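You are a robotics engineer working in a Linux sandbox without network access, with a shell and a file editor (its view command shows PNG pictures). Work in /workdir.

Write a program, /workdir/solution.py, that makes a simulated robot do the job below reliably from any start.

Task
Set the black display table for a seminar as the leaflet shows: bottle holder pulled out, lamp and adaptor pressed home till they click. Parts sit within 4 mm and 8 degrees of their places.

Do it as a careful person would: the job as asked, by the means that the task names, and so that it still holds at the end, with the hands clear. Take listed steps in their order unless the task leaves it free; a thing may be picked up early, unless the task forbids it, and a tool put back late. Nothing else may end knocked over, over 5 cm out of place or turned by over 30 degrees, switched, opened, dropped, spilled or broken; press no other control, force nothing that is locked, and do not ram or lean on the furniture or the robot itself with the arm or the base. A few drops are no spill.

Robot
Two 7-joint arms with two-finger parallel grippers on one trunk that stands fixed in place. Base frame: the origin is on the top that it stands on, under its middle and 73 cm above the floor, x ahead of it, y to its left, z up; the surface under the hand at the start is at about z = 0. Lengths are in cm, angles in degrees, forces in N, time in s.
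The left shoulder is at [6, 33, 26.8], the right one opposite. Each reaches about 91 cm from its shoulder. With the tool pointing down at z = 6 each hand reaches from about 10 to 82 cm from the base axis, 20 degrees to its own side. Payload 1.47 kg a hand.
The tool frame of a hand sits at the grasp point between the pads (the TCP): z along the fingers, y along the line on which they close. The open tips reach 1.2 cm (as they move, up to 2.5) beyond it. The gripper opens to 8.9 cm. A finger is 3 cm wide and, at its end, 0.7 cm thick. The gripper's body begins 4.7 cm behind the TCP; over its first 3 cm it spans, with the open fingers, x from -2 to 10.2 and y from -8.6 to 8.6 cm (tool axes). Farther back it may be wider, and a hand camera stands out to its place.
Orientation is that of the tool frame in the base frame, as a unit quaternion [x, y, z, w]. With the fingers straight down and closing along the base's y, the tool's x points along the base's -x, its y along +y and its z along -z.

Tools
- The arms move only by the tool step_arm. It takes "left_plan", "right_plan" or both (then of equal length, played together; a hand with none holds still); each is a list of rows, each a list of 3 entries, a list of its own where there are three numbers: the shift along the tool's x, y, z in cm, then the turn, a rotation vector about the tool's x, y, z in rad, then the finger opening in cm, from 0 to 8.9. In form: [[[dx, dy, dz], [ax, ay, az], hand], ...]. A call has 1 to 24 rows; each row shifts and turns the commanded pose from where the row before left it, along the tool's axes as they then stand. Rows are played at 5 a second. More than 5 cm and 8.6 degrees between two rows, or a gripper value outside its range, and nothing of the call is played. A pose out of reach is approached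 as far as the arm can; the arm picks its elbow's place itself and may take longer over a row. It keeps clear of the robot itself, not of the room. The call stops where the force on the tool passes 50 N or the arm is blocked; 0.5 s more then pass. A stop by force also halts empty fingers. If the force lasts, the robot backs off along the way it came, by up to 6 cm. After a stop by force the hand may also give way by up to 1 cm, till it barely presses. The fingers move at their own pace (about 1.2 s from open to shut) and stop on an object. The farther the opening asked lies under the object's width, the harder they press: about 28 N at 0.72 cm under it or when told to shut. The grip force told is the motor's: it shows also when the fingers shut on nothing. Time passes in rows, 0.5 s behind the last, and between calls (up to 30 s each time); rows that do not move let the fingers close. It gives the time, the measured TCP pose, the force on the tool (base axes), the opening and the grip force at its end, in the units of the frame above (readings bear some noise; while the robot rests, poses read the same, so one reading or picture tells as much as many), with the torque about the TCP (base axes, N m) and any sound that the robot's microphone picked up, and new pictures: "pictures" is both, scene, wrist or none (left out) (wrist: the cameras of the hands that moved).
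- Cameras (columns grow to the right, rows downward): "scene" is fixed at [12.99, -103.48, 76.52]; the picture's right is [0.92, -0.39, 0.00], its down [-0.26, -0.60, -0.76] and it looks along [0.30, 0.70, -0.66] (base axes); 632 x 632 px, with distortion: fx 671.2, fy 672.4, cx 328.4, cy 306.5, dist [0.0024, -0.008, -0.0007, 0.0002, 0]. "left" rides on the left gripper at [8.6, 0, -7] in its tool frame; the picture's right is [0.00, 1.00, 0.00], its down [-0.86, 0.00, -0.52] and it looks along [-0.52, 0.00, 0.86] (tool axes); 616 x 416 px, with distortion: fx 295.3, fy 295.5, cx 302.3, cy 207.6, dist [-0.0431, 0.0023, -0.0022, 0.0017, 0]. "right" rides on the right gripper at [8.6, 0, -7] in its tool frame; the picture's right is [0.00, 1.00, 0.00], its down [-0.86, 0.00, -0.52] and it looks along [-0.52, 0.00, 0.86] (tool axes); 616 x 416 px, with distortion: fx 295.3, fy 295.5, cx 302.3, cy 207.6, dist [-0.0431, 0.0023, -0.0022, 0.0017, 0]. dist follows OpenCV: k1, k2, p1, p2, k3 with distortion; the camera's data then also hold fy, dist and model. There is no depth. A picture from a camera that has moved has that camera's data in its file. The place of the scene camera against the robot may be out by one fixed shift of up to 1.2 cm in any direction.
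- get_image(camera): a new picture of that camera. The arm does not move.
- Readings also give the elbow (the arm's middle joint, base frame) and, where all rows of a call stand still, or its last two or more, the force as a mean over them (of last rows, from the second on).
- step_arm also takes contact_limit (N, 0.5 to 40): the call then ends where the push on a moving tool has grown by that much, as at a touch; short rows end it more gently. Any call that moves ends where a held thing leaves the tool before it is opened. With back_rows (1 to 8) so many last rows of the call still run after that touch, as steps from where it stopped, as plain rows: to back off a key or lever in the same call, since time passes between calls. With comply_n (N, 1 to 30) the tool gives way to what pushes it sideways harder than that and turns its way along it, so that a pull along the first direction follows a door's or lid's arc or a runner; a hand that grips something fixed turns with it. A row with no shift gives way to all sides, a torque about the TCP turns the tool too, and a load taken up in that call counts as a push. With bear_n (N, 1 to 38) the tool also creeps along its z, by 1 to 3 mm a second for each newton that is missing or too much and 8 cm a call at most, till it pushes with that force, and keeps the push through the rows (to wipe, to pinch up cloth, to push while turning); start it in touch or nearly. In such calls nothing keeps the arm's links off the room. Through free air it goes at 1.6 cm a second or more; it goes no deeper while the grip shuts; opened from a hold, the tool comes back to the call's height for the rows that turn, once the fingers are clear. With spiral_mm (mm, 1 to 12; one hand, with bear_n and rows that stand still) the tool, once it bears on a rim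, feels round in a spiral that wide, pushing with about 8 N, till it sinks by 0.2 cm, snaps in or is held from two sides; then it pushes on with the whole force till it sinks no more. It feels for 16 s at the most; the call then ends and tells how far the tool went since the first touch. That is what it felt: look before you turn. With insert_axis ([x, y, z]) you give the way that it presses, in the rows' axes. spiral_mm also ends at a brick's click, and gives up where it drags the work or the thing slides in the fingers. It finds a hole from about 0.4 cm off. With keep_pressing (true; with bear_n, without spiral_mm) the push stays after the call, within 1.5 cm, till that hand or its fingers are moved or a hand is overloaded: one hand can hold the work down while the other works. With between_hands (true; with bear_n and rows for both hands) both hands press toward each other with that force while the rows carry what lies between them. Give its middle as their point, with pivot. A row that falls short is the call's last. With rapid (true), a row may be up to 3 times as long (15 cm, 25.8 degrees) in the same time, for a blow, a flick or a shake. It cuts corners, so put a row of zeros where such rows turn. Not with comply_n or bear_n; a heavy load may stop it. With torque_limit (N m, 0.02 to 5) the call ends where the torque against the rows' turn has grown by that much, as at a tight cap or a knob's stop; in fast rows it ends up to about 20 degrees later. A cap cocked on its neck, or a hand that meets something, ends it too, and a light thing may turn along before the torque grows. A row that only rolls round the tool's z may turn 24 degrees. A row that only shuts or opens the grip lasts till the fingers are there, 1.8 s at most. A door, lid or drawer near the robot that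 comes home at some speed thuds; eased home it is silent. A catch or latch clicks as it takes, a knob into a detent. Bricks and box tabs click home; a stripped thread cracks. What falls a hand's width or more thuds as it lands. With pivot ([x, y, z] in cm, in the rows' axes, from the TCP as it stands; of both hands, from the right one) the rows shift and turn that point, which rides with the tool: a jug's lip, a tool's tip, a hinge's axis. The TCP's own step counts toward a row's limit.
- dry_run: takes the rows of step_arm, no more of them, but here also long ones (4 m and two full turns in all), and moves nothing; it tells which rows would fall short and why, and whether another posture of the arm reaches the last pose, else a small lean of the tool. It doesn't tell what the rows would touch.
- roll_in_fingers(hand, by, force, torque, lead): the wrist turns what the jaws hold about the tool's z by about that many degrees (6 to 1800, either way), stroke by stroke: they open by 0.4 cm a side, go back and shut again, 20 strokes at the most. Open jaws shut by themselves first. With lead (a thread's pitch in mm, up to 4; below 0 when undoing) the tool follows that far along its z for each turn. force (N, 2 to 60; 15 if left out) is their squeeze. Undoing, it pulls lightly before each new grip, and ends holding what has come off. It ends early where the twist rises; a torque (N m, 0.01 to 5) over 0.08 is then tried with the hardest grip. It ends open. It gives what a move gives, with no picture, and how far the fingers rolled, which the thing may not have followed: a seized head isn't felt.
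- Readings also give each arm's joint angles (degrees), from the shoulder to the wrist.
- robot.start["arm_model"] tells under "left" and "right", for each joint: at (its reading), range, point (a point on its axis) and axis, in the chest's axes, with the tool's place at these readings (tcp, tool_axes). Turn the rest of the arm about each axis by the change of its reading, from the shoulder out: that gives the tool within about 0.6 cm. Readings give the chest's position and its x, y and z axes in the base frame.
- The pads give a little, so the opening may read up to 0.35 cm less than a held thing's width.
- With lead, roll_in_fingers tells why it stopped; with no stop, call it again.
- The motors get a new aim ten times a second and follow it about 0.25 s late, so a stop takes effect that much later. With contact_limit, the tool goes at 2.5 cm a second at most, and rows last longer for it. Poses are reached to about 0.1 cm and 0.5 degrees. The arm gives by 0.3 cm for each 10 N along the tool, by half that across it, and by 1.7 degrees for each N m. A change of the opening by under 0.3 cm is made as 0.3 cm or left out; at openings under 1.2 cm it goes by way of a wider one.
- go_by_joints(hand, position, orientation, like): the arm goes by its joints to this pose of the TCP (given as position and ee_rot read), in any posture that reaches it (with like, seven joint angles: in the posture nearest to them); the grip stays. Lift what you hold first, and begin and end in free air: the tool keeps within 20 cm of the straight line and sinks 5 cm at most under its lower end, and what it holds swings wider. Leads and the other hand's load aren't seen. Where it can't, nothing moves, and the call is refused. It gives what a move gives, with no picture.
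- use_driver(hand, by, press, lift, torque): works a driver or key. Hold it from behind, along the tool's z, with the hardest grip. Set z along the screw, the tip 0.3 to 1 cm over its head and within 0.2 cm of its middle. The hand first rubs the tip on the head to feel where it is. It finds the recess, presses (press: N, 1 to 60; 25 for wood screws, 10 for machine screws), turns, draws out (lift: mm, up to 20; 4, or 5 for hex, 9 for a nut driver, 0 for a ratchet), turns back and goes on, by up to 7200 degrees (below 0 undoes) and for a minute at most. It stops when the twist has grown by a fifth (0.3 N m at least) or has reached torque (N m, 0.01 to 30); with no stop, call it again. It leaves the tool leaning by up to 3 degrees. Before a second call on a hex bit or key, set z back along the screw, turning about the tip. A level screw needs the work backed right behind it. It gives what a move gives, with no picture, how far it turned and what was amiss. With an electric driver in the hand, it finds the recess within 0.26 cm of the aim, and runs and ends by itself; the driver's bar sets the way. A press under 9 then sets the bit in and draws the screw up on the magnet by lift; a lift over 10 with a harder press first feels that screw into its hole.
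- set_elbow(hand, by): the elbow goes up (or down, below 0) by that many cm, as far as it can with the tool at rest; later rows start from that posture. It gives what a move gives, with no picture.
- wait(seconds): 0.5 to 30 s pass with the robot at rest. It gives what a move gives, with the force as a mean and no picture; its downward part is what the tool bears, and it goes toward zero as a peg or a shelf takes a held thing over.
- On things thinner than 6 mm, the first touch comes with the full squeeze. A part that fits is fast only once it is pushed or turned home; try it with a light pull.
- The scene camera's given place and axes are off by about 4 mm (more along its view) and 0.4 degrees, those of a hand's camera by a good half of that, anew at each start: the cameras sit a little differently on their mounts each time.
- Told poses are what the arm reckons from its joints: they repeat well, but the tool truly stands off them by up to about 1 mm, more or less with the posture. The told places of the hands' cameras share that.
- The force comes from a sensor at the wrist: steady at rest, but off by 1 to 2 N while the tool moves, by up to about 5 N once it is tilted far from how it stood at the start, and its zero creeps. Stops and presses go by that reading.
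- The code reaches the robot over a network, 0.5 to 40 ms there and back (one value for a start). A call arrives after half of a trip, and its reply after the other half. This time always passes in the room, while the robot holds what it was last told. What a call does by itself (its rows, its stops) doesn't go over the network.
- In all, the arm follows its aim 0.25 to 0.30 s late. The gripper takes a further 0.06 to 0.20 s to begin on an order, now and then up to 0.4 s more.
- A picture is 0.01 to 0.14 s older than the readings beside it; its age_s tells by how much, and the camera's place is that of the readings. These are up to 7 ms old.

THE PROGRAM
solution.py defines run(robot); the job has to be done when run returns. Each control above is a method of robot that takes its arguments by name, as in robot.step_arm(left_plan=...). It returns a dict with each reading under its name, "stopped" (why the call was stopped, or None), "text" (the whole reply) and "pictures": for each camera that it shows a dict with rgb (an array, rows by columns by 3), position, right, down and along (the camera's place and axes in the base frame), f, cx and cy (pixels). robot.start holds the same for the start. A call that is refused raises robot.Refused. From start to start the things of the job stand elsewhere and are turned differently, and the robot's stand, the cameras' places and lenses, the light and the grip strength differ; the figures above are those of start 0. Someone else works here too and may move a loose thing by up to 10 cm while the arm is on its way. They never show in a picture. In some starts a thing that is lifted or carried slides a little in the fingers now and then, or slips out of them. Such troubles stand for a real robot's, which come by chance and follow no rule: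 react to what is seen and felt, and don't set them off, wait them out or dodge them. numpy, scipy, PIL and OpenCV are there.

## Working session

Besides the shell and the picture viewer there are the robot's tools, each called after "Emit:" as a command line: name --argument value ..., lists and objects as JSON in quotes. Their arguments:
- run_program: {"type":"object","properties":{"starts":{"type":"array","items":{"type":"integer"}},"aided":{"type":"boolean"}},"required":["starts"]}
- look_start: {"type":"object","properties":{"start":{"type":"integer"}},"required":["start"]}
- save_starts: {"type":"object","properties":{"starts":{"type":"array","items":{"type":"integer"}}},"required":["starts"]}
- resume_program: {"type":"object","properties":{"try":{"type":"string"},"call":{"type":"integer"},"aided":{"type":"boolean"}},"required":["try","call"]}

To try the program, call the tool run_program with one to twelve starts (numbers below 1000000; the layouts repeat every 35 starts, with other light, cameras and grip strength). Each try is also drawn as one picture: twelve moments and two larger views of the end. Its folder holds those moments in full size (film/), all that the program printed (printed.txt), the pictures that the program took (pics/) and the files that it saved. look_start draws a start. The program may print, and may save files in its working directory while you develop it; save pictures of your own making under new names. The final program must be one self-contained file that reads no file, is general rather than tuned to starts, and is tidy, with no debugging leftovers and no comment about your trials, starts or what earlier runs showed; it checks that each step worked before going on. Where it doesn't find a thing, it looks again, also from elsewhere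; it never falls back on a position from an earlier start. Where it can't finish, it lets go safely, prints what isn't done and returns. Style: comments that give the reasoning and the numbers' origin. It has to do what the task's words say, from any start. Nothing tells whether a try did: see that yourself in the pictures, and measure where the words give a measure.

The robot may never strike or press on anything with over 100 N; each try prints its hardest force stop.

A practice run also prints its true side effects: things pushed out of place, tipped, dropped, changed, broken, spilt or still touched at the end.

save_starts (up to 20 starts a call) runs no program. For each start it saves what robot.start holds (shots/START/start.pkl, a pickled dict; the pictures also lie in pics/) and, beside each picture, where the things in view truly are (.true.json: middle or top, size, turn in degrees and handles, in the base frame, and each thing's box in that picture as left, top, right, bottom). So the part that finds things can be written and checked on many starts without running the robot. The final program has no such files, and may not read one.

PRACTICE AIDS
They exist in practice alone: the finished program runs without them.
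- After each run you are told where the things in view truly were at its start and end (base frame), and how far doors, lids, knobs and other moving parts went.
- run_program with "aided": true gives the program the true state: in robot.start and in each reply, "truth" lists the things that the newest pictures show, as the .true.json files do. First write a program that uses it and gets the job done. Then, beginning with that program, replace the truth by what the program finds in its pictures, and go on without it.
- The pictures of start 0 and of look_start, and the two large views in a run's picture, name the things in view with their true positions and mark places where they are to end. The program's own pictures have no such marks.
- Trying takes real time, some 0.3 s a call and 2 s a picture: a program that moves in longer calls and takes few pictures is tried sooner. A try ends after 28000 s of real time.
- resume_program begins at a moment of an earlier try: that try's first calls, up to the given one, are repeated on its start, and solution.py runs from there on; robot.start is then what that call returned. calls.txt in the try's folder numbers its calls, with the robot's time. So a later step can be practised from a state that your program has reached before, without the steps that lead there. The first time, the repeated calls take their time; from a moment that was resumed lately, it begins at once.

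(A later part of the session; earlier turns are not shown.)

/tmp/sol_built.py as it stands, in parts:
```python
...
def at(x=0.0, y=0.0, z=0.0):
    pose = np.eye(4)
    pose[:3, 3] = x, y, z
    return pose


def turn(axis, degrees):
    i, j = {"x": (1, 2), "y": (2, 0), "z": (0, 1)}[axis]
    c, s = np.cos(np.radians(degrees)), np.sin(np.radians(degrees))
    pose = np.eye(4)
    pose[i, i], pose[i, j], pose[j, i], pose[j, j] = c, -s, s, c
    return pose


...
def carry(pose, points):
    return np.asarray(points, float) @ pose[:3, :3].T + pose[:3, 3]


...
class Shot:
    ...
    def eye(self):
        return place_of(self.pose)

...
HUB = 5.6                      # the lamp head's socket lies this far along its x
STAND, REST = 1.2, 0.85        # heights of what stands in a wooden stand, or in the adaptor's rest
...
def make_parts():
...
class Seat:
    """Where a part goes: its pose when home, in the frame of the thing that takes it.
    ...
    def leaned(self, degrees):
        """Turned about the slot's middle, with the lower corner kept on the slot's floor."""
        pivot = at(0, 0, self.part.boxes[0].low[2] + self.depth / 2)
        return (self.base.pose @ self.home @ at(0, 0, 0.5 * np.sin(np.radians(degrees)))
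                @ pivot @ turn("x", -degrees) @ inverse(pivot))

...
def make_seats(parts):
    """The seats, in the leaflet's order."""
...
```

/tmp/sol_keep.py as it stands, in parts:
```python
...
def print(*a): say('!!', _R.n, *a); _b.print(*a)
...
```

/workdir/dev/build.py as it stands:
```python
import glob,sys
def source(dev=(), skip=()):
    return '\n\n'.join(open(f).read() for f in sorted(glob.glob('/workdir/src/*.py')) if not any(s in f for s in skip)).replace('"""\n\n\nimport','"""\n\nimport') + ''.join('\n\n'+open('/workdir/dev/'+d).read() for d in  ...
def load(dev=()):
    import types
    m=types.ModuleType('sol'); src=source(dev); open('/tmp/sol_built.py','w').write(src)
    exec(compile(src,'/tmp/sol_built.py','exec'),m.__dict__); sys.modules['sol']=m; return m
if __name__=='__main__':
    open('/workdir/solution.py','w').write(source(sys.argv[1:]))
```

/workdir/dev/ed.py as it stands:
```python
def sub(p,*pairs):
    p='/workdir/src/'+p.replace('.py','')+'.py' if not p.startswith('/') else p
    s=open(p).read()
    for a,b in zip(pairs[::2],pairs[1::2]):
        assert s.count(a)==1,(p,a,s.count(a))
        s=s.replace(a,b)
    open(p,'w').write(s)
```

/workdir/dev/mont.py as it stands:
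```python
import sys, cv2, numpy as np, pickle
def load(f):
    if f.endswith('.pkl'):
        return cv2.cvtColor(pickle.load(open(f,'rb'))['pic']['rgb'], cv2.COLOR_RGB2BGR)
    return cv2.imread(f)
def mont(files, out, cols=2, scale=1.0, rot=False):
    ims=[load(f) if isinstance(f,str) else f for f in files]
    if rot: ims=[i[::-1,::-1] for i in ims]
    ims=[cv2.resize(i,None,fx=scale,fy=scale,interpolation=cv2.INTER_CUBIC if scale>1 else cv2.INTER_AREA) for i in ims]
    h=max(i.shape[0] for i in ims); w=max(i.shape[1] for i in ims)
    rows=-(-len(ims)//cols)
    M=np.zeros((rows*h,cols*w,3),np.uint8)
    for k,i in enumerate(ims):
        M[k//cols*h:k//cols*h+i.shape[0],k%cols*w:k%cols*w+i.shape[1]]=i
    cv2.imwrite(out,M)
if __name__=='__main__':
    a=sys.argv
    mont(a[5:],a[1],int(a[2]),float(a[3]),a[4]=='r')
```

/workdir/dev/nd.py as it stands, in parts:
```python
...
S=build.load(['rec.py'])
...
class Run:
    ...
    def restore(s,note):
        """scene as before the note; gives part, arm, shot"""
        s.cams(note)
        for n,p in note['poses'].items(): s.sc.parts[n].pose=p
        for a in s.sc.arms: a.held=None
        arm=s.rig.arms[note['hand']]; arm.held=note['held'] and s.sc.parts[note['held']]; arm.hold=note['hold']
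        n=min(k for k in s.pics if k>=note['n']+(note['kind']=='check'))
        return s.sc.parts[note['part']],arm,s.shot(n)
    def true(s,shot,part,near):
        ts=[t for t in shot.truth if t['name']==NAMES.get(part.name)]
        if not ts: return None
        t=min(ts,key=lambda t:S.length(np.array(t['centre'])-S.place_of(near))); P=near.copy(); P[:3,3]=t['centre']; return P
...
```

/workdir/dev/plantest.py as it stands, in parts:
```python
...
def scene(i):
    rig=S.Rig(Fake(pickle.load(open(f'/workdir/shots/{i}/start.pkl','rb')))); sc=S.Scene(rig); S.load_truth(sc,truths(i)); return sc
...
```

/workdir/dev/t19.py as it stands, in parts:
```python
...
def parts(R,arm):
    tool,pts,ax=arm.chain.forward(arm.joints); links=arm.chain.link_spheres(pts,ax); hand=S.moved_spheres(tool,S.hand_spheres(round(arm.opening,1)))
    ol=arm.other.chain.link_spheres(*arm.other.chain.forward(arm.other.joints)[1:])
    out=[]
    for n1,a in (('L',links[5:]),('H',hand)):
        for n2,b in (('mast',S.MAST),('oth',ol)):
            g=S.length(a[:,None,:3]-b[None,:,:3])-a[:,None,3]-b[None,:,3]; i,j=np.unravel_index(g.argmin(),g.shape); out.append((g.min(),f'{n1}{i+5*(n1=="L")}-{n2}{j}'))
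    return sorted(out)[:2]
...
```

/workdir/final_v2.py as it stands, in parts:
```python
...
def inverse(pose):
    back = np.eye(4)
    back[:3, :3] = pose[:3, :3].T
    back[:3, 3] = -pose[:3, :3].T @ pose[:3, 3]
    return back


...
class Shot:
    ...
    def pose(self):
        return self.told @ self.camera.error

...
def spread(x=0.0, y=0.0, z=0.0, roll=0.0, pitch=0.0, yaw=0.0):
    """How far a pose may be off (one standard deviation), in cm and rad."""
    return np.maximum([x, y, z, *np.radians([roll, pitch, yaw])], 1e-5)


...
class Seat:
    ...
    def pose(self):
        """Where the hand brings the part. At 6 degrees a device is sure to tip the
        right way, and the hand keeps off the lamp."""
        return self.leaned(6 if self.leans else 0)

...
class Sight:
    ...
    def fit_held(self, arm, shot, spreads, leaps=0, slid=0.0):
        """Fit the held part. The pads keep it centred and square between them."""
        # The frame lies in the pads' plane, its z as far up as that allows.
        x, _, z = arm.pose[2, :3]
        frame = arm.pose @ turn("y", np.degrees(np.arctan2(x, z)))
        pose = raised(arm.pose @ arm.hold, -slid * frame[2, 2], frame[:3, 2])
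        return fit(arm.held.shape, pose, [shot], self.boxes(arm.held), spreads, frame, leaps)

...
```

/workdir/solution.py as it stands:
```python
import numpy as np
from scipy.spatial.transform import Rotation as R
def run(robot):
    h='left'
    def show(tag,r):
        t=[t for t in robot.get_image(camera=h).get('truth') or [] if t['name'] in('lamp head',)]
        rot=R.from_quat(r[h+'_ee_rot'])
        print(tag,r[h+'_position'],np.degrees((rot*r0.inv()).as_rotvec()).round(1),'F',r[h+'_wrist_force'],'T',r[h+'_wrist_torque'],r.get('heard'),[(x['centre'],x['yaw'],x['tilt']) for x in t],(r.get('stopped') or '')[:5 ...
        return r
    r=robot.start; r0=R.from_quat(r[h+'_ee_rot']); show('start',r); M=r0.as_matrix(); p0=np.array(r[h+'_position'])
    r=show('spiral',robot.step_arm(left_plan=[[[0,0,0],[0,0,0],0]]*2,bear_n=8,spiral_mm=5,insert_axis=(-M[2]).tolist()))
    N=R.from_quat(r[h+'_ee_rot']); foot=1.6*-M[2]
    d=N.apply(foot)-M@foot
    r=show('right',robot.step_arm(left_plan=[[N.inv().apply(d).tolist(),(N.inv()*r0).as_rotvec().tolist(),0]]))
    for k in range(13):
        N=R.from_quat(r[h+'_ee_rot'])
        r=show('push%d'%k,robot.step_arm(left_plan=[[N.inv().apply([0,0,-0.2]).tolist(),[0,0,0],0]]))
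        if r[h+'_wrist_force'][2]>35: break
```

Emit:
resume_program --try "runs/036_start610" --call 322 --aided true

```text
start 610: the program ran to its end; ended at 526 s after 31 calls; force stops 0; side effects: demo lamp is still touched; picture: runs/037_start610/film.png
truly, at the start (base frame, cm): small bottle middle [20.7, 26.6, 8.3], turned -149.0 degrees; display tablet middle [34.3, -32.7, 8.1], turned 3.0 degrees; phone middle [34.5, -37.5, 8.2], turned 3.0 degrees; board marker middle [41.7, 41.5, 7.1], turned -88.0 degrees; board marker middle [41.9, 35.5, 7.1], turned -88.0 degrees; pen block middle [10.9, -5.8, 2.2], turned 139.0 degrees; lamp post middle [51.1, 35.6, 9.7], turned -88.0 degrees; lamp head middle [23.2, -20.6, 1.0], turned -59.0 degrees; mains adaptor middle [25.1, 14.6, 3.0], turned 79.0 degrees; leaflet middle [57.1, -3.4, 20.0], turned -85.0 degrees; marker board middle [46.5, 38.4, 1.8], turned -88.0 degrees; model table middle [27.1, 48.5, 2.7], turned -90.0 degrees; model star base middle [44.1, 56.9, 2.2], turned -90.0 degrees; model table rest middle [27.4, 53.2, 1.4], turned -90.0 degrees; display table bottle holder middle [35.5, 16.4, 5.0], slid to 0.0 (shut 0.0, open 8.6); model bottle middle [31.8, 61.4, 3.5], turned -90.0 degrees
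truly, at the end (base frame, cm): small bottle middle [20.7, 26.6, 8.3], turned -149.0 degrees; display tablet middle [34.3, -32.7, 8.1], turned 3.0 degrees; phone middle [34.5, -37.5, 8.2], turned 3.0 degrees; lamp post middle [39.6, -24.3, 12.7], turned 0.0 degrees; lamp head middle [39.7, -18.7, 20.5], turned -91.0 degrees; mains adaptor middle [40.1, -12.0, 8.3], turned 90.0 degrees; device block middle [34.4, -35.2, 1.5], turned -87.0 degrees; leaflet middle [57.1, -3.4, 20.0], turned -85.0 degrees; adaptor rest middle [23.9, -7.6, 1.3], turned -90.0 degrees; castor body middle [32.5, -57.2, 2.8], turned -90.0 degrees; body rest middle [33.0, -57.2, 1.5], turned -90.0 degrees; display table bottle holder middle [35.5, 16.4, 5.0], slid to 0.0 (shut 0.0, open 8.6); grey castor wheel middle [18.3, -51.8, 0.9], turned -90.0 degrees
truly, parts that move: display table bottle holder slides from 0 (shut) to 86 (open) mm: 0 at the start, 0 to 0 on the way, 0 at the end
start [39.58, -22.09, 24.11] [0. 0. 0.] F [1.6, 6.6, -1.3] T [-0.76, 0.07, -0.08] None [([39.6, -18.6, 21.6], -90.0, 4)] stopped in row 4 (left hand): the force on the too []
spiral [39.56, -21.98, 23.58] [-2.1 -0.7 -0.3] F [2.2, 4.6, -1.1] T [-0.76, 0.05, -0.03] None [([39.6, -18.6, 20.9], -90.0, 6)] stopped in row 2 (left hand): it sank and bears ag ['the left tool went since the first touch: [-0.02, 0.11, -0.37]']
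right [39.61, -22.05, 23.68] [-0.2  0.2 -0.3] F [2.6, 3.3, -0.5] T [-0.85, 0.08, -0.07] None [([39.6, -18.6, 21.1], -90.0, 4)]  []
push0 [39.62, -22.04, 23.68] [-0.4  0.1 -0.2] F [1.8, 3.9, 1.6] T [-0.88, 0.08, -0.08] None [([39.6, -18.6, 21.1], -90.0, 5)]  []
push1 [39.62, -22.04, 23.67] [-0.5  0.1 -0.3] F [1.1, 4.8, 4.0] T [-0.89, 0.1, -0.1] None [([39.6, -18.6, 21.1], -90.0, 5)]  []
push2 [39.64, -22.06, 23.66] [-0.7  0.  -0.4] F [0.6, 5.7, 6.2] T [-0.93, 0.15, -0.13] None [([39.7, -18.6, 21.1], -90.0, 5)]  []
push3 [39.64, -22.06, 23.64] [-0.7  0.  -0.4] F [0.2, 6.2, 7.5] T [-0.91, 0.15, -0.14] None [([39.7, -18.6, 21.1], -90.0, 5)]  []
push4 [39.65, -22.05, 23.6] [-0.8 -0.  -0.3] F [-0.6, 7.3, 9.5] T [-0.92, 0.17, -0.15] None [([39.7, -18.7, 21.0], -90.0, 5)]  []
push5 [39.66, -22.05, 23.56] [-1.   0.1 -0.5] F [-1.6, 8.6, 11.9] T [-0.94, 0.2, -0.16] None [([39.7, -18.7, 21.0], -91.0, 5)]  []
push6 [39.65, -22.05, 23.5] [-1.   0.1 -0.5] F [-1.8, 9.2, 13.2] T [-0.94, 0.22, -0.18] None [([39.7, -18.7, 20.9], -91.0, 5)]  []
push7 [39.65, -22.05, 23.48] [-1.2 -0.  -0.5] F [-2.7, 10.2, 15.5] T [-0.95, 0.24, -0.18] None [([39.7, -18.7, 20.9], -91.0, 5)]  []
push8 [39.66, -22.04, 23.44] [-1.2 -0.  -0.5] F [-3.4, 11.5, 17.9] T [-0.97, 0.28, -0.21] None [([39.7, -18.7, 20.9], -91.0, 5)]  []
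push9 [39.66, -22.04, 23.43] [-1.3 -0.1 -0.6] F [-3.9, 12.1, 19.4] T [-0.96, 0.29, -0.21] None [([39.7, -18.7, 20.8], -91.0, 6)]  []
push10 [39.66, -22.07, 23.09] [-1.3 -0.1 -0.6] F [-3.4, 11.1, 17.6] T [-0.99, 0.24, -0.16] snap [([39.7, -18.7, 20.5], -91.0, 6)]  []
push11 [39.66, -22.07, 23.08] [-1.4 -0.1 -0.7] F [-4.6, 13.2, 21.0] T [-0.97, 0.27, -0.19] None [([39.7, -18.7, 20.5], -91.0, 6)]  []
push12 [39.65, -22.07, 23.08] [-1.4 -0.4 -0.5] F [-5.3, 14.2, 23.2] T [-0.98, 0.28, -0.26] None [([39.7, -18.7, 20.5], -91.0, 6)]  []
```

```bash
cd /workdir/dev && cp ../final_v2.py ../solution.py && export OMP_NUM_THREADS=1 OPENBLAS_NUM_THREADS=1; cat > pitch.py <<'E'
from nd import *
import os
def tilt(P): return np.degrees(np.arcsin(P[2,0]))
for d in sorted(glob.glob('/workdir/runs/'+sys.argv[1])):
    if not os.path.exists(d+'/notes.pkl'): continue
    R=Run(d); out=[]
    for note in R.notes:
        if note['part']=='lamp head' and note['held']=='lamp head':
            part,arm,shot=R.restore(note)
            if note['kind']=='check': hold=note['hold']
            arm.hold=hold
            tr=[t for t in shot.truth if t['name']=='lamp head']
            P=arm.pose@arm.hold
            if P[2,2]<.9: continue
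            fs=[R.si.fit_held(arm,shot,S.spread(0.05,0.02,0.15,pitch=3),2,0)]
            f=max(fs,key=lambda f:f.support); f0=R.si.fit_held(arm,shot,S.spread(.02,.02,.02))
            out.append('%s t%s %.1f dz%.2f(%s) %.2f>%.2f'%(note['kind'][0],tr and tr[0]['tilt'],tilt(f.pose),f.pose[2,3]-P[2,3],tr and '%.2f'%(tr[0]['centre'][2]-P[2,3]),f0.support,f.support))
            x=(S.inverse(arm.pose)@P)[:3,0]
    if out: print(d[-12:],np.round(x,1),' | '.join(out[:5]))
E
python3 pitch.py '03[2-5]_*'
```

```text
032_start351 [ 0.9 -0.   0.5] c t1 -2.7 dz0.02(-0.00) 0.79>0.91 | h t0 -0.3 dz0.14(0.01) 0.85>0.65 | h t0 -1.9 dz0.05(0.02) 0.77>0.80 | h t0 -0.8 dz-0.03(0.05) 0.76>0.80
032_start353 [-0.7 -0.  -0.7] c t0 0.4 dz-0.01(0.00) 0.81>0.82 | h t1 0.5 dz0.06(-0.02) 0.79>0.80 | h t1 0.6 dz-0.01(0.04) 0.67>0.67 | h t0 0.4 dz0.03(-0.03) 0.64>0.64
032_start358 [-1.  0.  0.] c t0 -0.0 dz0.02(0.00) 0.72>0.72 | h t1 -0.0 dz0.04(-0.02) 0.69>0.69 | h t1 -0.0 dz0.04(-0.00) 0.85>0.85 | h t0 1.1 dz0.04(0.04) 0.67>0.72
032_start359 [ 0.9 -0.   0.5] c t0 -3.4 dz0.19(0.00) 0.70>0.95 | h t0 -2.8 dz0.04(0.04) 0.51>0.67 | h t2 -0.7 dz0.07(0.03) 0.64>0.68 | h t3 -0.8 dz0.44(0.03) 0.66>0.91 | h t5 1.5 dz0.07(-0.01) 0.54>0.70
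032_start361 [-1.   0.   0.3] c t0 -1.0 dz-0.07(0.00) 0.90>0.91 | h t0 -4.4 dz0.61(0.07) 0.31>0.29 | h t0 -0.1 dz-0.08(-0.01) 0.46>0.49 | c t0 -0.4 dz-0.11(0.00) 0.67>0.78 | h t4 3.6 dz-0.49(-0.42) 0.47>0.70
032_start362 [-0.9 -0.  -0.5] c t0 0.2 dz0.00(0.00) 0.82>0.82 | c t0 -0.1 dz0.01(0.00) 0.96>0.96 | h t1 -0.3 dz0.05(-0.04) 0.74>0.74 | h t0 0.3 dz-0.05(-0.04) 0.62>0.62 | h t0 0.0 dz-0.02(-0.03) 0.58>0.58
032_start364 [-1.  -0.   0.3] c t0 0.1 dz0.02(-0.00) 0.73>0.73 | h t6 5.9 dz-0.60(-0.60) 0.27>0.72 | h t2 1.2 dz-0.62(-0.59) 0.54>0.82 | h t2 1.0 dz-0.59(-0.65) 0.57>0.87
032_start369 [ 1. -0. -0.] c t0 0.2 dz0.03(-0.00) 0.61>0.62 | h t1 -0.8 dz0.09(0.02) 0.88>0.88 | h t1 -1.1 dz0.09(0.03) 0.86>0.84 | h t0 -1.8 dz0.13(-0.00) 0.84>0.86
032_start371 [-1. -0.  0.] c t0 -0.7 dz0.01(0.00) 0.95>0.95 | h t3 -3.2 dz-0.16(-0.33) 0.43>0.86 | h t1 1.6 dz-0.28(-0.26) 0.47>0.85 | c t0 -0.9 dz0.15(0.00) 0.99>0.99 | h t0 -0.6 dz0.15(0.01) 0.83>0.83
032_start374 [ 1.  -0.  -0.3] c t0 0.1 dz0.08(-0.00) 0.72>0.72 | h t3 -3.2 dz0.08(-0.03) 0.68>0.69 | h t3 -3.3 dz0.04(-0.05) 0.78>0.79 | h t3 -3.0 dz0.09(0.00) 0.82>0.81 | h t3 -3.2 dz0.09(-0.02) 0.73>0.71
032_start377 [-1.   0.   0.3] c t0 0.0 dz0.06(0.00) 0.79>0.78 | h t0 -0.4 dz0.04(0.02) 0.62>0.77 | h t0 -0.5 dz-0.00(0.02) 0.74>0.86 | c t0 -0.4 dz0.06(0.00) 0.83>0.83 | h t0 0.3 dz0.05(-0.02) 0.80>0.79
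032_start382 [-0.9 -0.   0.5] c t0 0.0 dz-0.02(-0.00) 0.92>0.92 | h t6 5.2 dz-0.48(-0.43) 0.34>0.75 | h t0 0.1 dz-0.48(-0.43) 0.22>0.71 | h t1 0.5 dz-0.49(-0.47) 0.21>0.72
033_start358 [-1. -0.  0.] c t0 -0.2 dz0.03(-0.00) 0.87>0.87 | h t0 -0.1 dz0.08(0.03) 0.72>0.74 | h t0 0.1 dz0.08(0.06) 0.71>0.70 | h t1 0.4 dz0.09(0.03) 0.66>0.70
033_start359 [ 0.9 -0.   0.5] c t0 -4.0 dz0.17(0.00) 0.68>0.95 | h t0 -3.6 dz0.12(-0.02) 0.45>0.69 | h t2 -2.2 dz0.18(0.06) 0.39>0.66 | h t2 -2.3 dz0.40(0.05) 0.47>0.88
033_start361 [ 1.  -0.   0.3] c t0 -0.7 dz-0.03(-0.01) 0.91>0.93 | h t11 -8.3 dz1.19(-0.14) 0.13>0.30 | h t11 -0.4 dz-0.11(-0.15) 0.56>0.60 | h t11 0.1 dz-0.09(-0.11) 0.60>0.52 | c t0 -0.1 dz-0.00(-0.00) 0.89>0.88
033_start362 [-0.9  0.  -0.5] c t0 0.2 dz0.06(0.00) 0.82>0.82 | h t0 0.0 dz0.15(0.02) 0.70>0.71 | h t0 0.3 dz0.09(-0.02) 0.57>0.58 | h t0 0.2 dz0.06(-0.01) 0.56>0.57
033_start374 [-1.  -0.   0.3] c t0 0.1 dz0.10(0.00) 0.78>0.78 | h t0 0.4 dz0.09(0.03) 0.65>0.66 | h t0 0.3 dz0.12(0.03) 0.75>0.74 | h t0 0.3 dz0.12(0.02) 0.80>0.79
033_start400 [ 0.7 -0.   0.7] c t0 -0.9 dz-0.07(-0.00) 0.36>0.44 | h t0 -0.0 dz-0.10(0.00) 0.83>0.84 | h t0 0.9 dz-0.28(0.02) 0.61>0.67 | h t0 0.1 dz-0.27(0.01) 0.64>0.69
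033_start403 [-1.  0.  0.] c t0 0.4 dz0.03(0.00) 0.86>0.89 | h t0 0.4 dz0.02(-0.03) 0.84>0.87 | h t0 0.4 dz-0.01(-0.01) 0.77>0.80 | c t0 -0.6 dz0.03(-0.00) 0.88>0.88 | h t2 1.6 dz-0.18(-0.19) 0.89>0.85
033_start405 [ 1. -0. -0.] c t2 -6.7 dz1.11(-0.01) 0.48>0.35 | h t2 -7.7 dz1.20(-0.00) 0.62>0.50 | h t2 -7.1 dz1.21(0.03) 0.59>0.44 | c t0 -1.4 dz0.08(0.00) 0.74>0.74 | h t0 -1.0 dz0.01(0.01) 0.90>0.88
033_start411 [-1.  -0.   0.3] c t0 0.1 dz-0.02(0.00) 0.75>0.75 | h t0 -0.1 dz-0.01(-0.01) 0.74>0.72 | h t0 -0.1 dz0.01(-0.04) 0.78>0.78 | h t1 -0.1 dz-0.02(0.01) 0.79>0.79
033_start417 [-0.9  0.   0.5] c t0 -0.1 dz0.04(-0.00) 0.93>0.93 | h t0 0.2 dz0.07(0.04) 0.75>0.77 | h t0 0.3 dz0.07(0.07) 0.79>0.79 | h t0 -0.2 dz0.07(-0.01) 0.78>0.80
033_start419 [ 0.9 -0.  -0.5] c t0 -0.2 dz-0.02(-0.00) 0.92>0.92 | h t0 -0.4 dz-0.00(0.02) 0.68>0.65 | h t0 -0.3 dz-0.00(-0.03) 0.71>0.70 | h t0 0.0 dz-0.03(0.03) 0.66>0.65
033_start424 [-1.  -0.   0.3] c t0 0.1 dz-0.04(-0.00) 0.84>0.85 | h t0 -0.2 dz-0.07(-0.03) 0.71>0.71 | h t0 -0.2 dz-0.02(-0.02) 0.78>0.77 | h t0 -0.5 dz-0.05(-0.00) 0.80>0.79
034_start425 [-1.  -0.   0.3] c t0 -0.3 dz0.05(-0.00) 0.89>0.88 | h t0 0.2 dz0.06(0.04) 0.87>0.87 | h t0 -0.3 dz0.05(-0.02) 0.87>0.84 | h t0 -0.1 dz0.06(0.01) 0.96>0.96
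034_start426 [ 1.  -0.   0.3] c t0 -1.3 dz0.10(-0.00) 0.77>0.76 | h t0 -0.6 dz0.11(-0.02) 0.96>0.97 | h t0 -2.1 dz0.10(0.04) 0.83>0.82 | h t0 -1.8 dz0.14(-0.02) 0.83>0.80
034_start427 [ 1.  -0.   0.3] c t0 -2.7 dz0.25(0.00) 0.44>0.58 | h t0 -1.4 dz0.16(0.03) 0.77>0.76 | h t1 -2.3 dz0.17(-0.05) 0.79>0.76 | h t0 -1.5 dz0.18(-0.01) 0.76>0.74
034_start428 [-1.   0.   0.3] c t0 -0.4 dz-0.01(-0.00) 0.78>0.78 | c t0 -0.2 dz-0.05(-0.00) 0.85>0.85 | h t8 6.6 dz-0.77(-0.71) 0.41>0.81 | h t2 0.0 dz-0.79(-0.78) 0.52>0.84 | h t2 1.9 dz-0.74(-0.74) 0.48>0.80
034_start430 [-1.   0.   0.3] c t0 -0.1 dz-0.02(-0.00) 0.84>0.84 | h t0 -0.0 dz0.01(0.05) 0.88>0.88 | h t0 0.0 dz0.01(0.05) 0.88>0.88 | c t0 -0.0 dz0.01(-0.00) 0.81>0.81 | h t0 -0.2 dz0.02(0.01) 0.82>0.82
034_start432 [-1.  0.  0.] c t0 -0.5 dz-0.07(0.00) 0.78>0.79 | h t18 8.7 dz-1.27(-1.68) 0.31>0.67 | h t17 7.7 dz-1.28(-1.68) 0.39>0.57 | h t16 9.5 dz-1.23(-1.75) 0.36>0.65 | h t17 8.0 dz-1.27(-1.67) 0.42>0.56
034_start434 [ 1.  -0.   0.3] c t0 -0.2 dz0.01(-0.00) 0.40>0.40 | h t0 0.9 dz-0.10(0.02) 0.82>0.82 | h t0 -0.1 dz-0.06(0.05) 0.82>0.82 | h t1 0.9 dz-0.07(0.01) 0.80>0.79
034_start436 [ 1.  -0.   0.3] c t0 -0.5 dz0.02(-0.00) 0.69>0.68 | h t0 -0.3 dz0.04(0.09) 0.80>0.80 | h t0 -0.9 dz0.04(0.09) 0.82>0.80 | h t0 -0.2 dz-0.03(0.11) 0.79>0.79
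034_start441 [-1. -0.  0.] c t0 -0.1 dz0.00(0.00) 0.91>0.93 | h t0 -0.2 dz0.04(0.01) 0.71>0.71 | h t1 -0.3 dz0.06(-0.04) 0.85>0.83 | c t0 -0.3 dz0.05(0.00) 0.86>0.86 | h t4 3.3 dz-0.39(-0.48) 0.57>0.88
034_start443 [-0.9 -0.  -0.5] c t0 0.9 dz-0.01(0.00) 0.91>0.99 | h t1 2.8 dz-0.11(0.06) 0.57>0.61 | h t0 1.0 dz0.01(0.02) 0.59>0.67 | h t0 2.5 dz-0.10(-0.01) 0.57>0.61
034_start450 [-1.  -0.   0.3] c t0 0.4 dz-0.09(-0.00) 0.77>0.77 | h t0 0.2 dz-0.11(0.01) 0.89>0.90 | h t0 0.3 dz-0.10(-0.02) 0.94>0.95 | h t0 0.4 dz-0.14(-0.04) 0.83>0.84
034_start452 [-0.9  0.   0.5] c t0 -0.2 dz-0.03(0.00) 0.84>0.85 | h t0 -0.5 dz-0.00(0.07) 0.75>0.71 | h t1 -0.4 dz0.03(0.01) 0.81>0.73 | h t1 0.1 dz-0.01(0.02) 0.80>0.77
035_start487 [-0.9 -0.   0.5] c t0 0.3 dz-0.05(-0.00) 0.80>0.82 | h t0 -0.0 dz-0.08(0.00) 0.69>0.69 | h t0 0.8 dz-0.03(0.04) 0.65>0.61 | h t0 1.1 dz-0.04(-0.04) 0.71>0.71
035_start522 [-0.9 -0.   0.5] c t0 -0.1 dz0.09(0.00) 0.91>0.89 | h t0 0.1 dz0.04(-0.02) 0.73>0.74 | h t0 0.2 dz0.07(0.04) 0.74>0.74 | h t0 0.2 dz0.06(0.05) 0.77>0.76
035_start557 [-0.9  0.   0.5] c t0 -0.0 dz0.04(-0.00) 0.89>0.89 | h t0 0.2 dz0.02(0.03) 0.75>0.74 | h t0 -0.1 dz0.06(0.02) 0.75>0.75 | h t0 0.3 dz0.07(0.01) 0.74>0.74
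```

```bash
cd /workdir && cat > solution.py <<'E'
def run(robot):
    r=robot.start
    print([(t['centre'],t['tilt']) for t in robot.get_image(camera='left').get('truth') or [] if t['name']=='lamp head'], r['left_position'], r['left_ee_rot'], r['left_wrist_force'], r['left_wrist_torque'])
E
```

```text
(no output)
```

Emit:
resume_program --try "runs/036_start610" --call 317 --aided true

```text
start 610: the program ran to its end; ended at 504 s after 1 calls; force stops 0; side effects: demo lamp is still touched; picture: runs/038_start610/film.png
truly, at the start (base frame, cm): small bottle middle [20.7, 26.6, 8.3], turned -149.0 degrees; display tablet middle [34.3, -32.7, 8.1], turned 3.0 degrees; phone middle [34.5, -37.5, 8.2], turned 3.0 degrees; board marker middle [41.7, 41.5, 7.1], turned -88.0 degrees; board marker middle [41.9, 35.5, 7.1], turned -88.0 degrees; pen block middle [10.9, -5.8, 2.2], turned 139.0 degrees; lamp post middle [51.1, 35.6, 9.7], turned -88.0 degrees; lamp head middle [23.2, -20.6, 1.0], turned -59.0 degrees; mains adaptor middle [25.1, 14.6, 3.0], turned 79.0 degrees; leaflet middle [57.1, -3.4, 20.0], turned -85.0 degrees; marker board middle [46.5, 38.4, 1.8], turned -88.0 degrees; model table middle [27.1, 48.5, 2.7], turned -90.0 degrees; model star base middle [44.1, 56.9, 2.2], turned -90.0 degrees; model table rest middle [27.4, 53.2, 1.4], turned -90.0 degrees; display table bottle holder middle [35.5, 16.4, 5.0], slid to 0.0 (shut 0.0, open 8.6); model bottle middle [31.8, 61.4, 3.5], turned -90.0 degrees
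truly, at the end (base frame, cm): small bottle middle [20.7, 26.6, 8.3], turned -149.0 degrees; display tablet middle [34.3, -32.7, 8.1], turned 3.0 degrees; phone middle [34.5, -37.5, 8.2], turned 3.0 degrees; pen block middle [39.6, 4.9, 6.9], turned 90.0 degrees; lamp post middle [39.6, -24.3, 12.7], turned 0.0 degrees; lamp head middle [39.5, -18.8, 22.9], turned -90.0 degrees; mains adaptor middle [40.1, -12.0, 8.3], turned 90.0 degrees; leaflet middle [57.1, -3.4, 20.0], turned -85.0 degrees; device block middle [34.4, -35.2, 1.5], turned -87.0 degrees; adaptor rest middle [23.9, -7.6, 1.3], turned -90.0 degrees; castor body middle [32.5, -57.2, 2.8], turned -90.0 degrees; body rest middle [33.0, -57.2, 1.5], turned -90.0 degrees; display table bottle holder middle [35.5, 16.4, 5.0], slid to 0.0 (shut 0.0, open 8.6); grey castor wheel middle [18.3, -51.8, 0.9], turned -90.0 degrees
truly, parts that move: display table bottle holder slides from 0 (shut) to 86 (open) mm: 0 at the start, 0 to 0 on the way, 0 at the end
[([39.5, -18.8, 22.9], 4)] [39.58, -22.15, 25.47] [0.655, -0.651, 0.272, 0.27] [0.8, 5.5, -1.9] [-0.76, 0.1, -0.08]
```

```bash
cd /workdir && cp final_v2.py solution.py && cat dev/devy.py; for d in runs/03[0-5]_*; do [ -f $d/log.txt ] && grep JUDGE $d/log.txt | sed -E 's/.*tabl \[([^]]*)\].*phon \[([^]]*)\].*/\1 \2/' | awk -F'[ ,]' -v d=$d '{printf "%s:%.1f/%.1f ", substr(d,15), $2+1.49, $5+18.43}'; done; echo; cat runs/036_start608/calls.txt | tail -130 | awk '{printf "%s:%s ", $1, substr($4,1,6)}'; ls runs/036_start608/pics/*.png | tail -22 | xargs -n1 basename | tr '\n' ' '
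```

```text
from nd import *
import re
rows=[]
for d in sorted(glob.glob('/workdir/runs/0[23][0-9]_*')):
    try: log=open(d+'/log.txt').read()
    except: continue
    if 'JUDGE' not in log: continue
    C=numbered(d)
    hs=[t for c in C if isinstance(c[2],dict) for t in c[2].get('truth') or [] if t['name']=='display table bottle holder']
    y0=hs[0]['centre'][1]-18.35
    part=None
    for l in log.split('\n'):
        if l.startswith('== '): part=l.split()[1]
        if part not in('phone','tablet'): continue
        m=re.match(r'\s+plan \w+ (\w+) .*tilt ([\d.]+)',l)
        if m: hand,tilt=m[1],float(m[2])
        m=re.match(r'\s+shift (\[.*?\]) (\S+) err (\[.*?\])',l)
        if m: sh=eval(m[1]); he=eval(m[3])
        m=re.match(r'\s+(\d+) insert True off (\[.*\])',l)
        if m: off=eval(m[2]); ni=int(m[1])
        m=re.match(r'\s+(\d+) confirm \w+ True \S+ off (\S+) \S+ err (\[.*?\])',l)
        if m:
            n=int(m[1]); ce=eval(m[3])
            tr=lambda n:[t for c in C[:n+1] for t in c[2].get('truth') or [] if t['name']==NAMES[part]][-1]['centre']
            ty={'phone':-18.43,'tablet':-1.49}[part]
            rows.append((d[-12:],part,hand[0],tilt,sh[1],off[1],he[0],tr(ni)[1]-y0-ty,tr(n)[1]-y0-ty,ce[1]))
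for p in('tablet','phone'):
    A=np.array([r[3:] for r in rows if r[1]==p and abs(r[8])<1]); print(p,len(A),'cols tilt shift off holderr y_in y_end conferr'); print(' mean',A.mean(0),'sd',A.std(0))
    print(' end - shift: mean %.2f sd %.2f'%((A[:,5]-A[:,1]).mean(),(A[:,5]-A[:,1]).std()))
    for r in rows:
        if r[1]==p and abs(r[8])>.22: print('  ',r[:3],np.array(r[3:]))
351:0.1/-0.1 353:-0.0/-0.1 358:0.2/0.1 359:0.1/-0.2 361:0.1/-0.2 362:0.1/-0.4 364:-0.0/-0.1 369:-0.1/0.1 371:-0.0/-0.4 374:-26.9/-14.6 377:-0.0/-0.1 382:-0.1/-0.1 358:0.1/0.0 359:0.1/0.0 361:-0.1/-0.1 362:-0.0/0.0 374:-0.1/-0.1 400:-0.0/-0.1 403:-0.1/-0.1 405:-0.1/-0.1 411:-0.1/0.0 417:-0.3/-0.2 419:-0.1/0.0 424:-0.0/0.1 425:-0.0/-0.1 426:-0.0/0.0 427:-0.0/-0.1 428:-0.0/0.0 430:0.1/-0.1 432:-0.1/0.0 434:0.1/-0.1 436:-0.0/-0.1 441:-0.0/0.0 443:-0.0/0.0 450:-0.0/-0.1 452:-0.0/0.0 487:-0.0/0.0 522:-0.0/-0.1 557:-0.1/-0.1 
409:wait 410:get_im 411:go_by_ 412:go_by_ 413:go_by_ 414:go_by_ 415:go_by_ 416:go_by_ 417:go_by_ 418:go_by_ 419:go_by_ 420:go_by_ 421:go_by_ 422:go_by_ 423:go_by_ 424:go_by_ 425:go_by_ 426:wait 427:get_im 428:step_a 429:wait 430:get_im 431:step_a 432:step_a 433:step_a 434:wait 435:get_im 436:step_a 437:go_by_ 438:go_by_ 439:go_by_ 440:wait 441:get_im 442:step_a 443:wait 444:get_im 445:step_a 446:step_a 447:step_a 448:step_a 449:wait 450:get_im 451:go_by_ 452:go_by_ 453:go_by_ 454:go_by_ 455:go_by_ 456:go_by_ 457:step_a 458:go_by_ 459:go_by_ 460:go_by_ 461:go_by_ 462:go_by_ 463:go_by_ 464:wait 465:get_im 466:step_a 467:wait 468:get_im 469:step_a 470:step_a 471:step_a 472:wait 473:get_im 474:step_a 475:go_by_ 476:go_by_ 477:go_by_ 478:go_by_ 479:wait 480:get_im 481:step_a 482:wait 483:get_im 484:step_a 485:step_a 486:step_a 487:step_a 488:step_a 489:go_by_ 490:step_a 491:wait 492:get_im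 493:step_a 494:go_by_ 495:go_by_ 496:go_by_ 497:wait 498:get_im 499:step_a 500:wait 501:get_im 502:step_a 503:step_a 504:step_a 505:wait 506:get_im 507:step_a 508:go_by_ 509:go_by_ 510:wait 511:get_im 512:step_a 513:wait 514:get_im 515:step_a 516:step_a 517:step_a 518:step_a 519:step_a 520:go_by_ 521:step_a 522:wait 523:get_im 524:go_by_ 525:wait 526:get_im 527:go_by_ 528:wait 529:get_im 530:go_by_ 531:wait 532:get_im 533:go_by_ 534:go_by_ 535:go_by_ 536:go_by_ 537:go_by_ 538:go_by_ 454_right.png 472_left.png 475_left.png 480_left.png 487_left.png 490_left.png 496_left.png 512_right.png 515_right.png 520_right.png 527_right.png 530_right.png 540_right.png 546_right.png 549_right.png 554_right.png 559_right.png 563_right.png 572_right.png 575_right.png 578_right.png 581_right.png 
```

```bash
cd /workdir && python3 - <<'E'
import cv2,numpy as np,json
ns=(546,549,554,563,572,575)
ims=[cv2.imread(f'runs/036_start608/pics/{n}_right.png') for n in ns]
cv2.imwrite('v/a.png',np.vstack([np.hstack(ims[i:i+2]) for i in (0,2,4)]))
for n in ns:
    j=json.load(open(f'runs/036_start608/pics/{n}_right.json')); print(n,j['position'],j['right'],j['along'])
E
python3 - <<'E'
import json,glob
for f in glob.glob('/workdir/shots/13/pics/*scene.true.json')+glob.glob('/workdir/shots/13/*scene.true.json'):
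    print([ (t['name'],t.get('centre') or t.get('middle')) for t in json.load(open(f)) if 'holder' in t['name'] or 'phone' in t['name']] if isinstance(json.load(open(f)),list) else list(json.load(open(f)))[:5])
E
```

```text
546 [46.85, -40.35, 30.41] [-0.2438, -0.9699, -0.0016] [-0.5015, 0.1275, -0.8558]
549 [46.72, -40.49, 25.48] [-0.2525, -0.9676, 0.0008] [-0.4945, 0.1284, -0.8597]
554 [46.75, -40.57, 21.42] [-0.2567, -0.9665, 0.0004] [-0.4957, 0.1313, -0.8585]
563 [30.3, -11.94, 27.89] [0.9948, 0.0071, 0.1013] [0.0905, -0.5155, -0.8522]
572 [20.67, -20.59, 40.37] [-0.0048, 1.0, -0.0029] [0.2793, -0.0015, -0.9602]
575 [24.76, -16.15, 43.51] [-0.0019, 1.0, -0.0017] [0.2802, -0.0011, -0.96]
['time_s', 'things']
```

View /workdir/v/a.png

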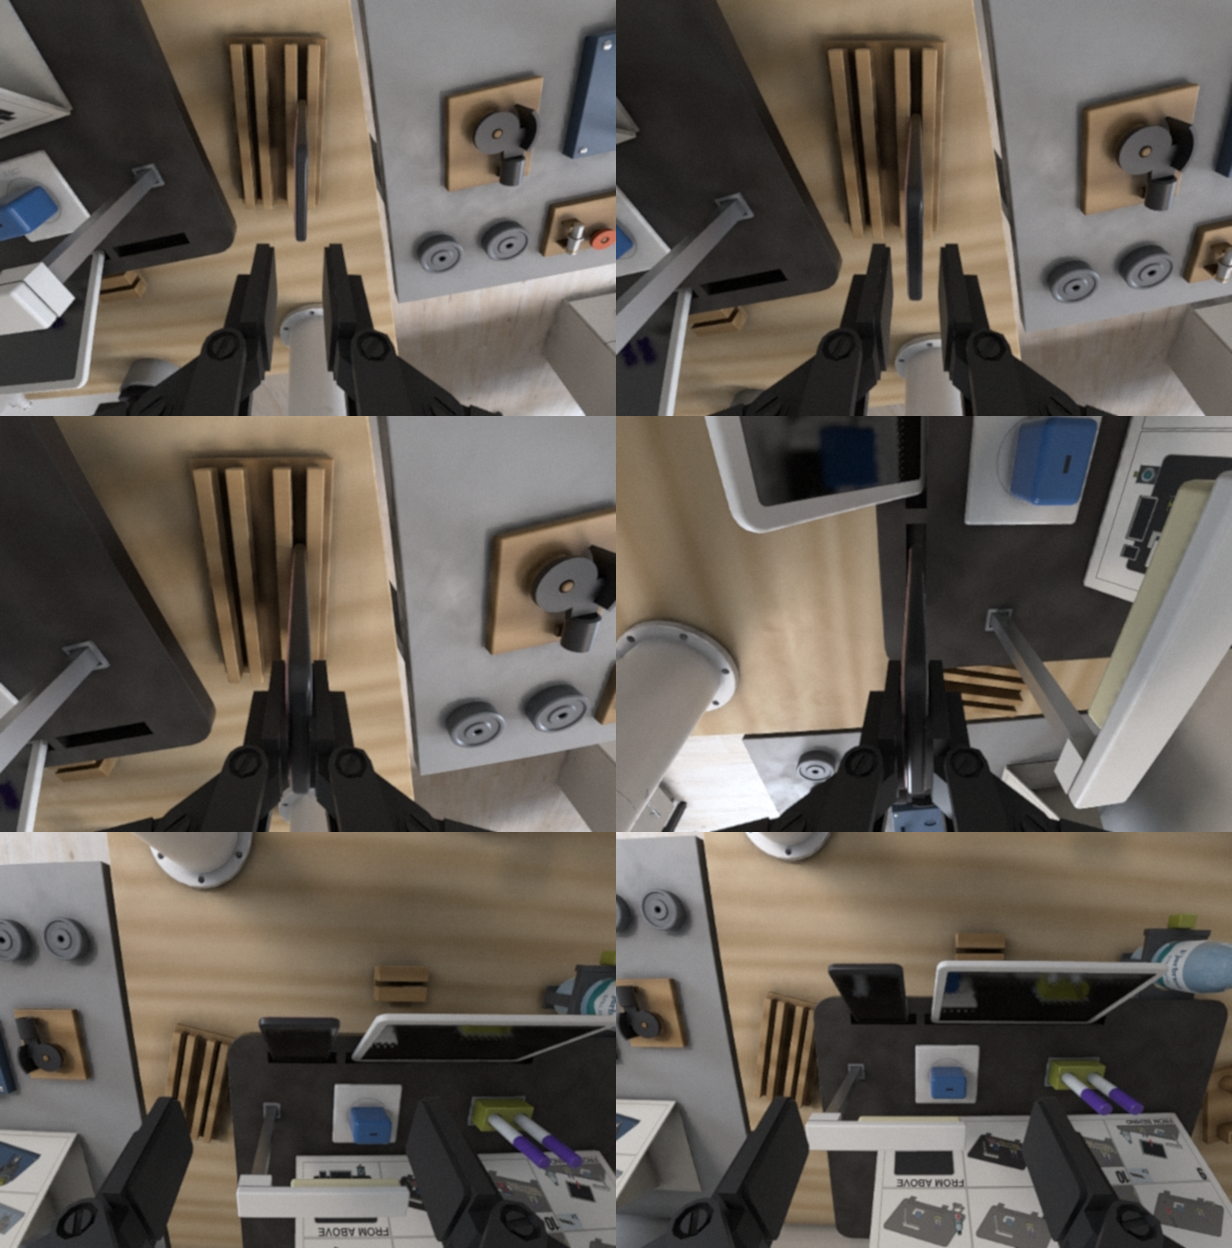

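```bash
cd /workdir/dev && export OMP_NUM_THREADS=1 OPENBLAS_NUM_THREADS=1 && python3 - <<'E'
from ed import sub
sub('40_parts','''    @property
    def stands_alone(self):
        """A thin part topples out of its stand, and so does the adaptor on its two pins."""
        return not (self.is_thin or REST in self.floors)
''','''    @property
    def would_topple(self):
        """Whether it would, if it were stood on a bare surface. A thin part does, and so does
        the adaptor on its two pins, where it lay and the hand has to leave it aslant."""
        return self.is_thin or (REST in self.floors and self.pose is not None and self.stance is not self.stances[0])
''',
'''    ledge is how far before its seat the table's top is bare, to try its length on."""

    def __init__(self, part, base, home, depth, clicks=False, leans=False, ledge=0.0):
        self.part, self.base, self.home = part, base, home
''','''    ledge is how far before its seat the table's top is bare, to try its length on.
    The hand brings the part turned by bias."""

    def __init__(self, part, base, home, depth, clicks=False, leans=False, ledge=0.0, bias=np.eye(4)):
        self.part, self.base, self.home, self.bias = part, base, home, bias
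''',
'''        return self.leaned(6 if self.leans else 0)
''','''        return self.leaned(6 if self.leans else 0) @ self.bias
''',
'''    seats += [Seat(parts["adaptor"], table''','''    # The lamp head stays as it is pressed on, and both its weight and the push lower its free end.
    # So that end is brought 1.5 degrees high, within the 2.4 degrees of play in its socket.
    lifted = at(HUB) @ turn("y", 1.5) @ at(-HUB)
    seats += [Seat(parts["adaptor"], table''',
'''@ at(-HUB, 0, 0), 1.2, clicks=True),''','''@ at(-HUB), 1.2, clicks=True, bias=lifted),''')
sub('60_planning','''        if upright and not part.stands_alone:''','''        if upright and part.would_topple:''',
'''        if part.stance is not part.stances[0] or not part.stands_alone:''','''        if part.stance is not part.stances[0]:''')
E
python3 - <<'E'
import build,numpy as np
S=build.load(); P=S.make_parts(); s=S.make_seats(P)['lamp head']; P['lamp post'].pose=S.at(0,0,12.7)
print(S.carry(s.pose,[[-6.9,0,0],[0,0,0],[5.6,0,0]]).round(2), S.carry(s.rest,[[-6.9,0,0],[0,0,0],[5.6,0,0]]).round(2))
E
(python3 dry.py $(seq 0 17) > /tmp/d1.txt 2>&1 &); python3 dry.py $(seq 18 34) > /tmp/d2.txt 2>&1; sleep 20; cat /tmp/d1.txt /tmp/d2.txt | sed -E 's/ \^[0-9]+//g' | cut -c1-200
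```

```text
[[-0.   12.5  21.33]
 [-0.    5.6  21.15]
 [ 0.    0.   21.  ]] [[-0.  12.5 21. ]
 [-0.   5.6 21. ]
 [ 0.   0.  21. ]]
0 bloc:l2.3 mark:r0.0 mark:r0.4 adap:r0.5 post:r0.0 head:r1.4 bott:l0.0 tabl:r0.8 phon:r0.0 | hops 114 16s
1 bloc:l2.3 mark:l0.0 mark:l0.4 adap:l4.1 post:r0.0 head:r5.0 bott:l0.0 ->[9,-15,8] bott:l0.0 tabl:r0.6 phon:r0.2 | hops 117 16s
2 bloc:l2.0 mark:l0.3 mark:l0.9 adap:l0.0 post:l0.0 head:l1.5 bott:r0.2 ->[9,-9,8] bott:l0.0 tabl:r0.8 phon:r0.2 | hops 119 17s
3 bloc:l1.1 mark:l0.0 mark:l0.4 adap:r0.8 post:r0.0 head:r7.5 bott:l0.0 ->[9,-15,8] bott:l0.0 tabl:r2.3 phon:r0.1 | hops 119 17s
4 bloc:l7.7 mark:l0.2 mark:l1.1 adap:r0.0 post:l0.0 head:l1.5 bott:l2.1 tabl:r1.0 phon:r0.4 | hops 132 17s
5 bloc:r3.1 mark:l0.0 mark:l0.4 adap:l2.2 post:l0.0 head:l1.5 bott:l0.0 ->[9,-15,8] bott:l0.0 tabl:r0.5 phon:r0.1 | hops 144 24s
6 bloc:r1.5 mark:l0.0 mark:l0.4 adap:r1.9 post:l0.0 head:l1.7 bott:l0.0 ->[9,-15,8] bott:l0.0 tabl:r1.6 phon:r0.8 | hops 169 26s
7 bloc:r0.2 mark:l0.0 mark:l0.4 adap:r2.2 post:l0.0 head:l1.9 bott:r0.0 ->[14,-3,8] bott:l0.0 tabl:r0.5 phon:r0.4 | hops 165 19s
8 bott:r0.0 ->[33,25,15] bloc:l2.9 mark:l0.0 mark:l0.4 adap:r2.3 post:l0.0 head:l0.0 bott:l0.9 tabl:r1.5 phon:r1.2 | hops 170 19s
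9 bloc:l2.5 mark:l0.0 mark:l0.4 adap:r2.2 post:r0.0 head:r5.9 bott:r0.5 tabl:r0.8 phon:r0.0 | hops 114 12s
10 bloc:r0.2 mark:l0.4 mark:l0.8 adap:r4.2 post:l0.0 head:l0.2 ->[9,-15,1] head:l1.5 bott:l1.1 tabl:r1.7 phon:r0.1 | hops 160 25s
11 bloc:r5.6 mark:l0.0 mark:l0.4 adap:l0.0 post:l0.0 head:l3.1 ->[9,-15,1] head:l1.5 bott:r1.6 tabl:r3.7 phon:r0.0 | hops 127 16s
12 bloc:l3.0 mark:l0.0 mark:l1.8 adap:r0.4 post:r1.9 head:r5.2 bott:l0.0 tabl:r0.6 phon:r0.3 | hops 113 12s
13 bloc:l0.2 mark:l0.0 mark:l0.4 adap:l0.0 post:l0.0 head:l0.8 ->[9,-15,1] head:l1.5 bott:l0.2 ->[9,-15,8] bott:l0.0 tabl:r0.4 phon:r0.0 | hops 132 22s
14 bloc:r0.2 mark:l0.0 mark:l0.4 adap:l0.0 post:l0.0 head:l1.9 bott:l2.0 tabl:r1.1 phon:r0.5 | hops 138 13s
15 bloc:l2.1 mark:l0.0 mark:l0.4 adap:r2.0 post:l0.0 head:r6.1 bott:r1.5 tabl:r0.4 phon:r0.0 | hops 121 13s
16 bloc:l1.6 mark:l0.0 mark:l0.4 adap:l0.1 post:l0.0 head:l1.5 bott:r0.2 ->[9,-9,8] bott:l0.0 tabl:r3.2 phon:r0.0 | hops 131 17s
18 bloc:r4.2 mark:l0.0 mark:l0.4 adap:l2.4 post:r1.5 head:r7.2 ->[19,15,1] head:r0.5 bott:l0.9 tabl:r0.6 phon:r0.3 | hops 143 29s
19 bloc:r1.4 mark:l0.0 mark:l0.4 adap:r0.0 post:l0.0 head:l0.6 bott:l1.5 tabl:r0.6 phon:r0.4 | hops 164 21s
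20 bloc:l0.7 mark:l0.0 mark:l0.4 adap:r6.4 post:r1.5 head:l5.3 ->[33,5,8] head:r0.7 bott:r0.0 tabl:r0.8 phon:r1.4 | hops 121 19s
21 bloc:r0.2 mark:l0.0 mark:l0.4 adap:l0.5 post:r2.9 head:r9.4 ->[19,15,1] head:r1.5 bott:r0.3 tabl:r1.1 phon:r1.4 | hops 132 21s
22 bloc:r1.0 mark:l0.0 mark:l0.4 adap:l0.0 post:l0.1 head:l3.9 bott:r0.2 ->[9,-9,8] bott:l0.0 tabl:r1.2 phon:r1.0 | hops 148 19s
23 bloc:l2.9 mark:l0.0 mark:l0.4 adap:l1.5 post:r0.0 head:r5.9 bott:l0.0 tabl:r0.5 phon:r0.3 | hops 114 14s
24 bloc:r0.2 mark:l0.0 mark:l0.4 adap:l2.2 post:l0.0 head:l1.5 bott:r0.2 ->[9,-9,8] bott:l0.0 tabl:r1.6 phon:r1.3 | hops 145 18s
25 bloc:r0.2 mark:l0.0 mark:l0.4 adap:l0.7 post:l0.0 head:l2.3 ->[9,-15,1] head:l1.5 bott:l0.0 tabl:r0.6 phon:r0.1 | hops 147 17s
26 bloc:l0.2 mark:l0.0 mark:l0.4 adap:l0.8 post:l0.0 head:l1.5 bott:l0.0 ->[9,-15,8] bott:l0.0 tabl:r0.9 phon:r0.2 | hops 122 15s
27 bloc:l1.1 mark:l0.0 mark:l0.4 adap:l1.8 post:l1.5 head:l2.5 ->[9,-9,1] head:r2.8 bott:r0.0 ->[33,15,15] bott:l0.0 tabl:r1.2 phon:r1.3 | hops 127 16s
28 bloc:l0.2 mark:l0.6 mark:l0.9 adap:r2.8 post:l0.0 head:l2.2 bott:l1.6 tabl:r0.4 phon:r0.2 | hops 134 12s
29 bloc:l2.1 mark:r1.5 mark:l1.8 adap:r0.4 post:l0.0 head:l0.9 bott:r0.2 tabl:r0.4 phon:r0.1 | hops 141 16s
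30 bloc:r0.9 mark:l0.0 mark:l0.4 adap:l3.2 post:l0.0 head:l1.5 bott:l0.0 tabl:r0.4 phon:r0.0 | hops 139 12s
31 bott:r0.1 ->[14,-3,8] bloc:r1.6 mark:l0.0 mark:l0.4 adap:r0.7 post:l0.0 head:l4.4 bott:l0.0 tabl:r0.6 phon:r0.2 | hops 164 18s
32 bloc:r2.1 mark:r0.0 mark:l0.4 adap:r9.4 post:r0.0 head:r3.4 bott:l0.0 tabl:r0.8 phon:r0.0 | hops 138 17s
33 bloc:l0.3 mark:l0.0 mark:l0.4 adap:r0.8 post:r0.0 head:r4.1 bott:l0.0 ->[19,3,8] bott:l0.0 tabl:r2.0 phon:r0.1 | hops 120 18s
34 bloc:l0.4 mark:l0.0 mark:l0.4 adap:l1.5 post:r0.0 head:r3.0 bott:l0.0 tabl:r0.6 phon:r0.3 | hops 111 11s
```

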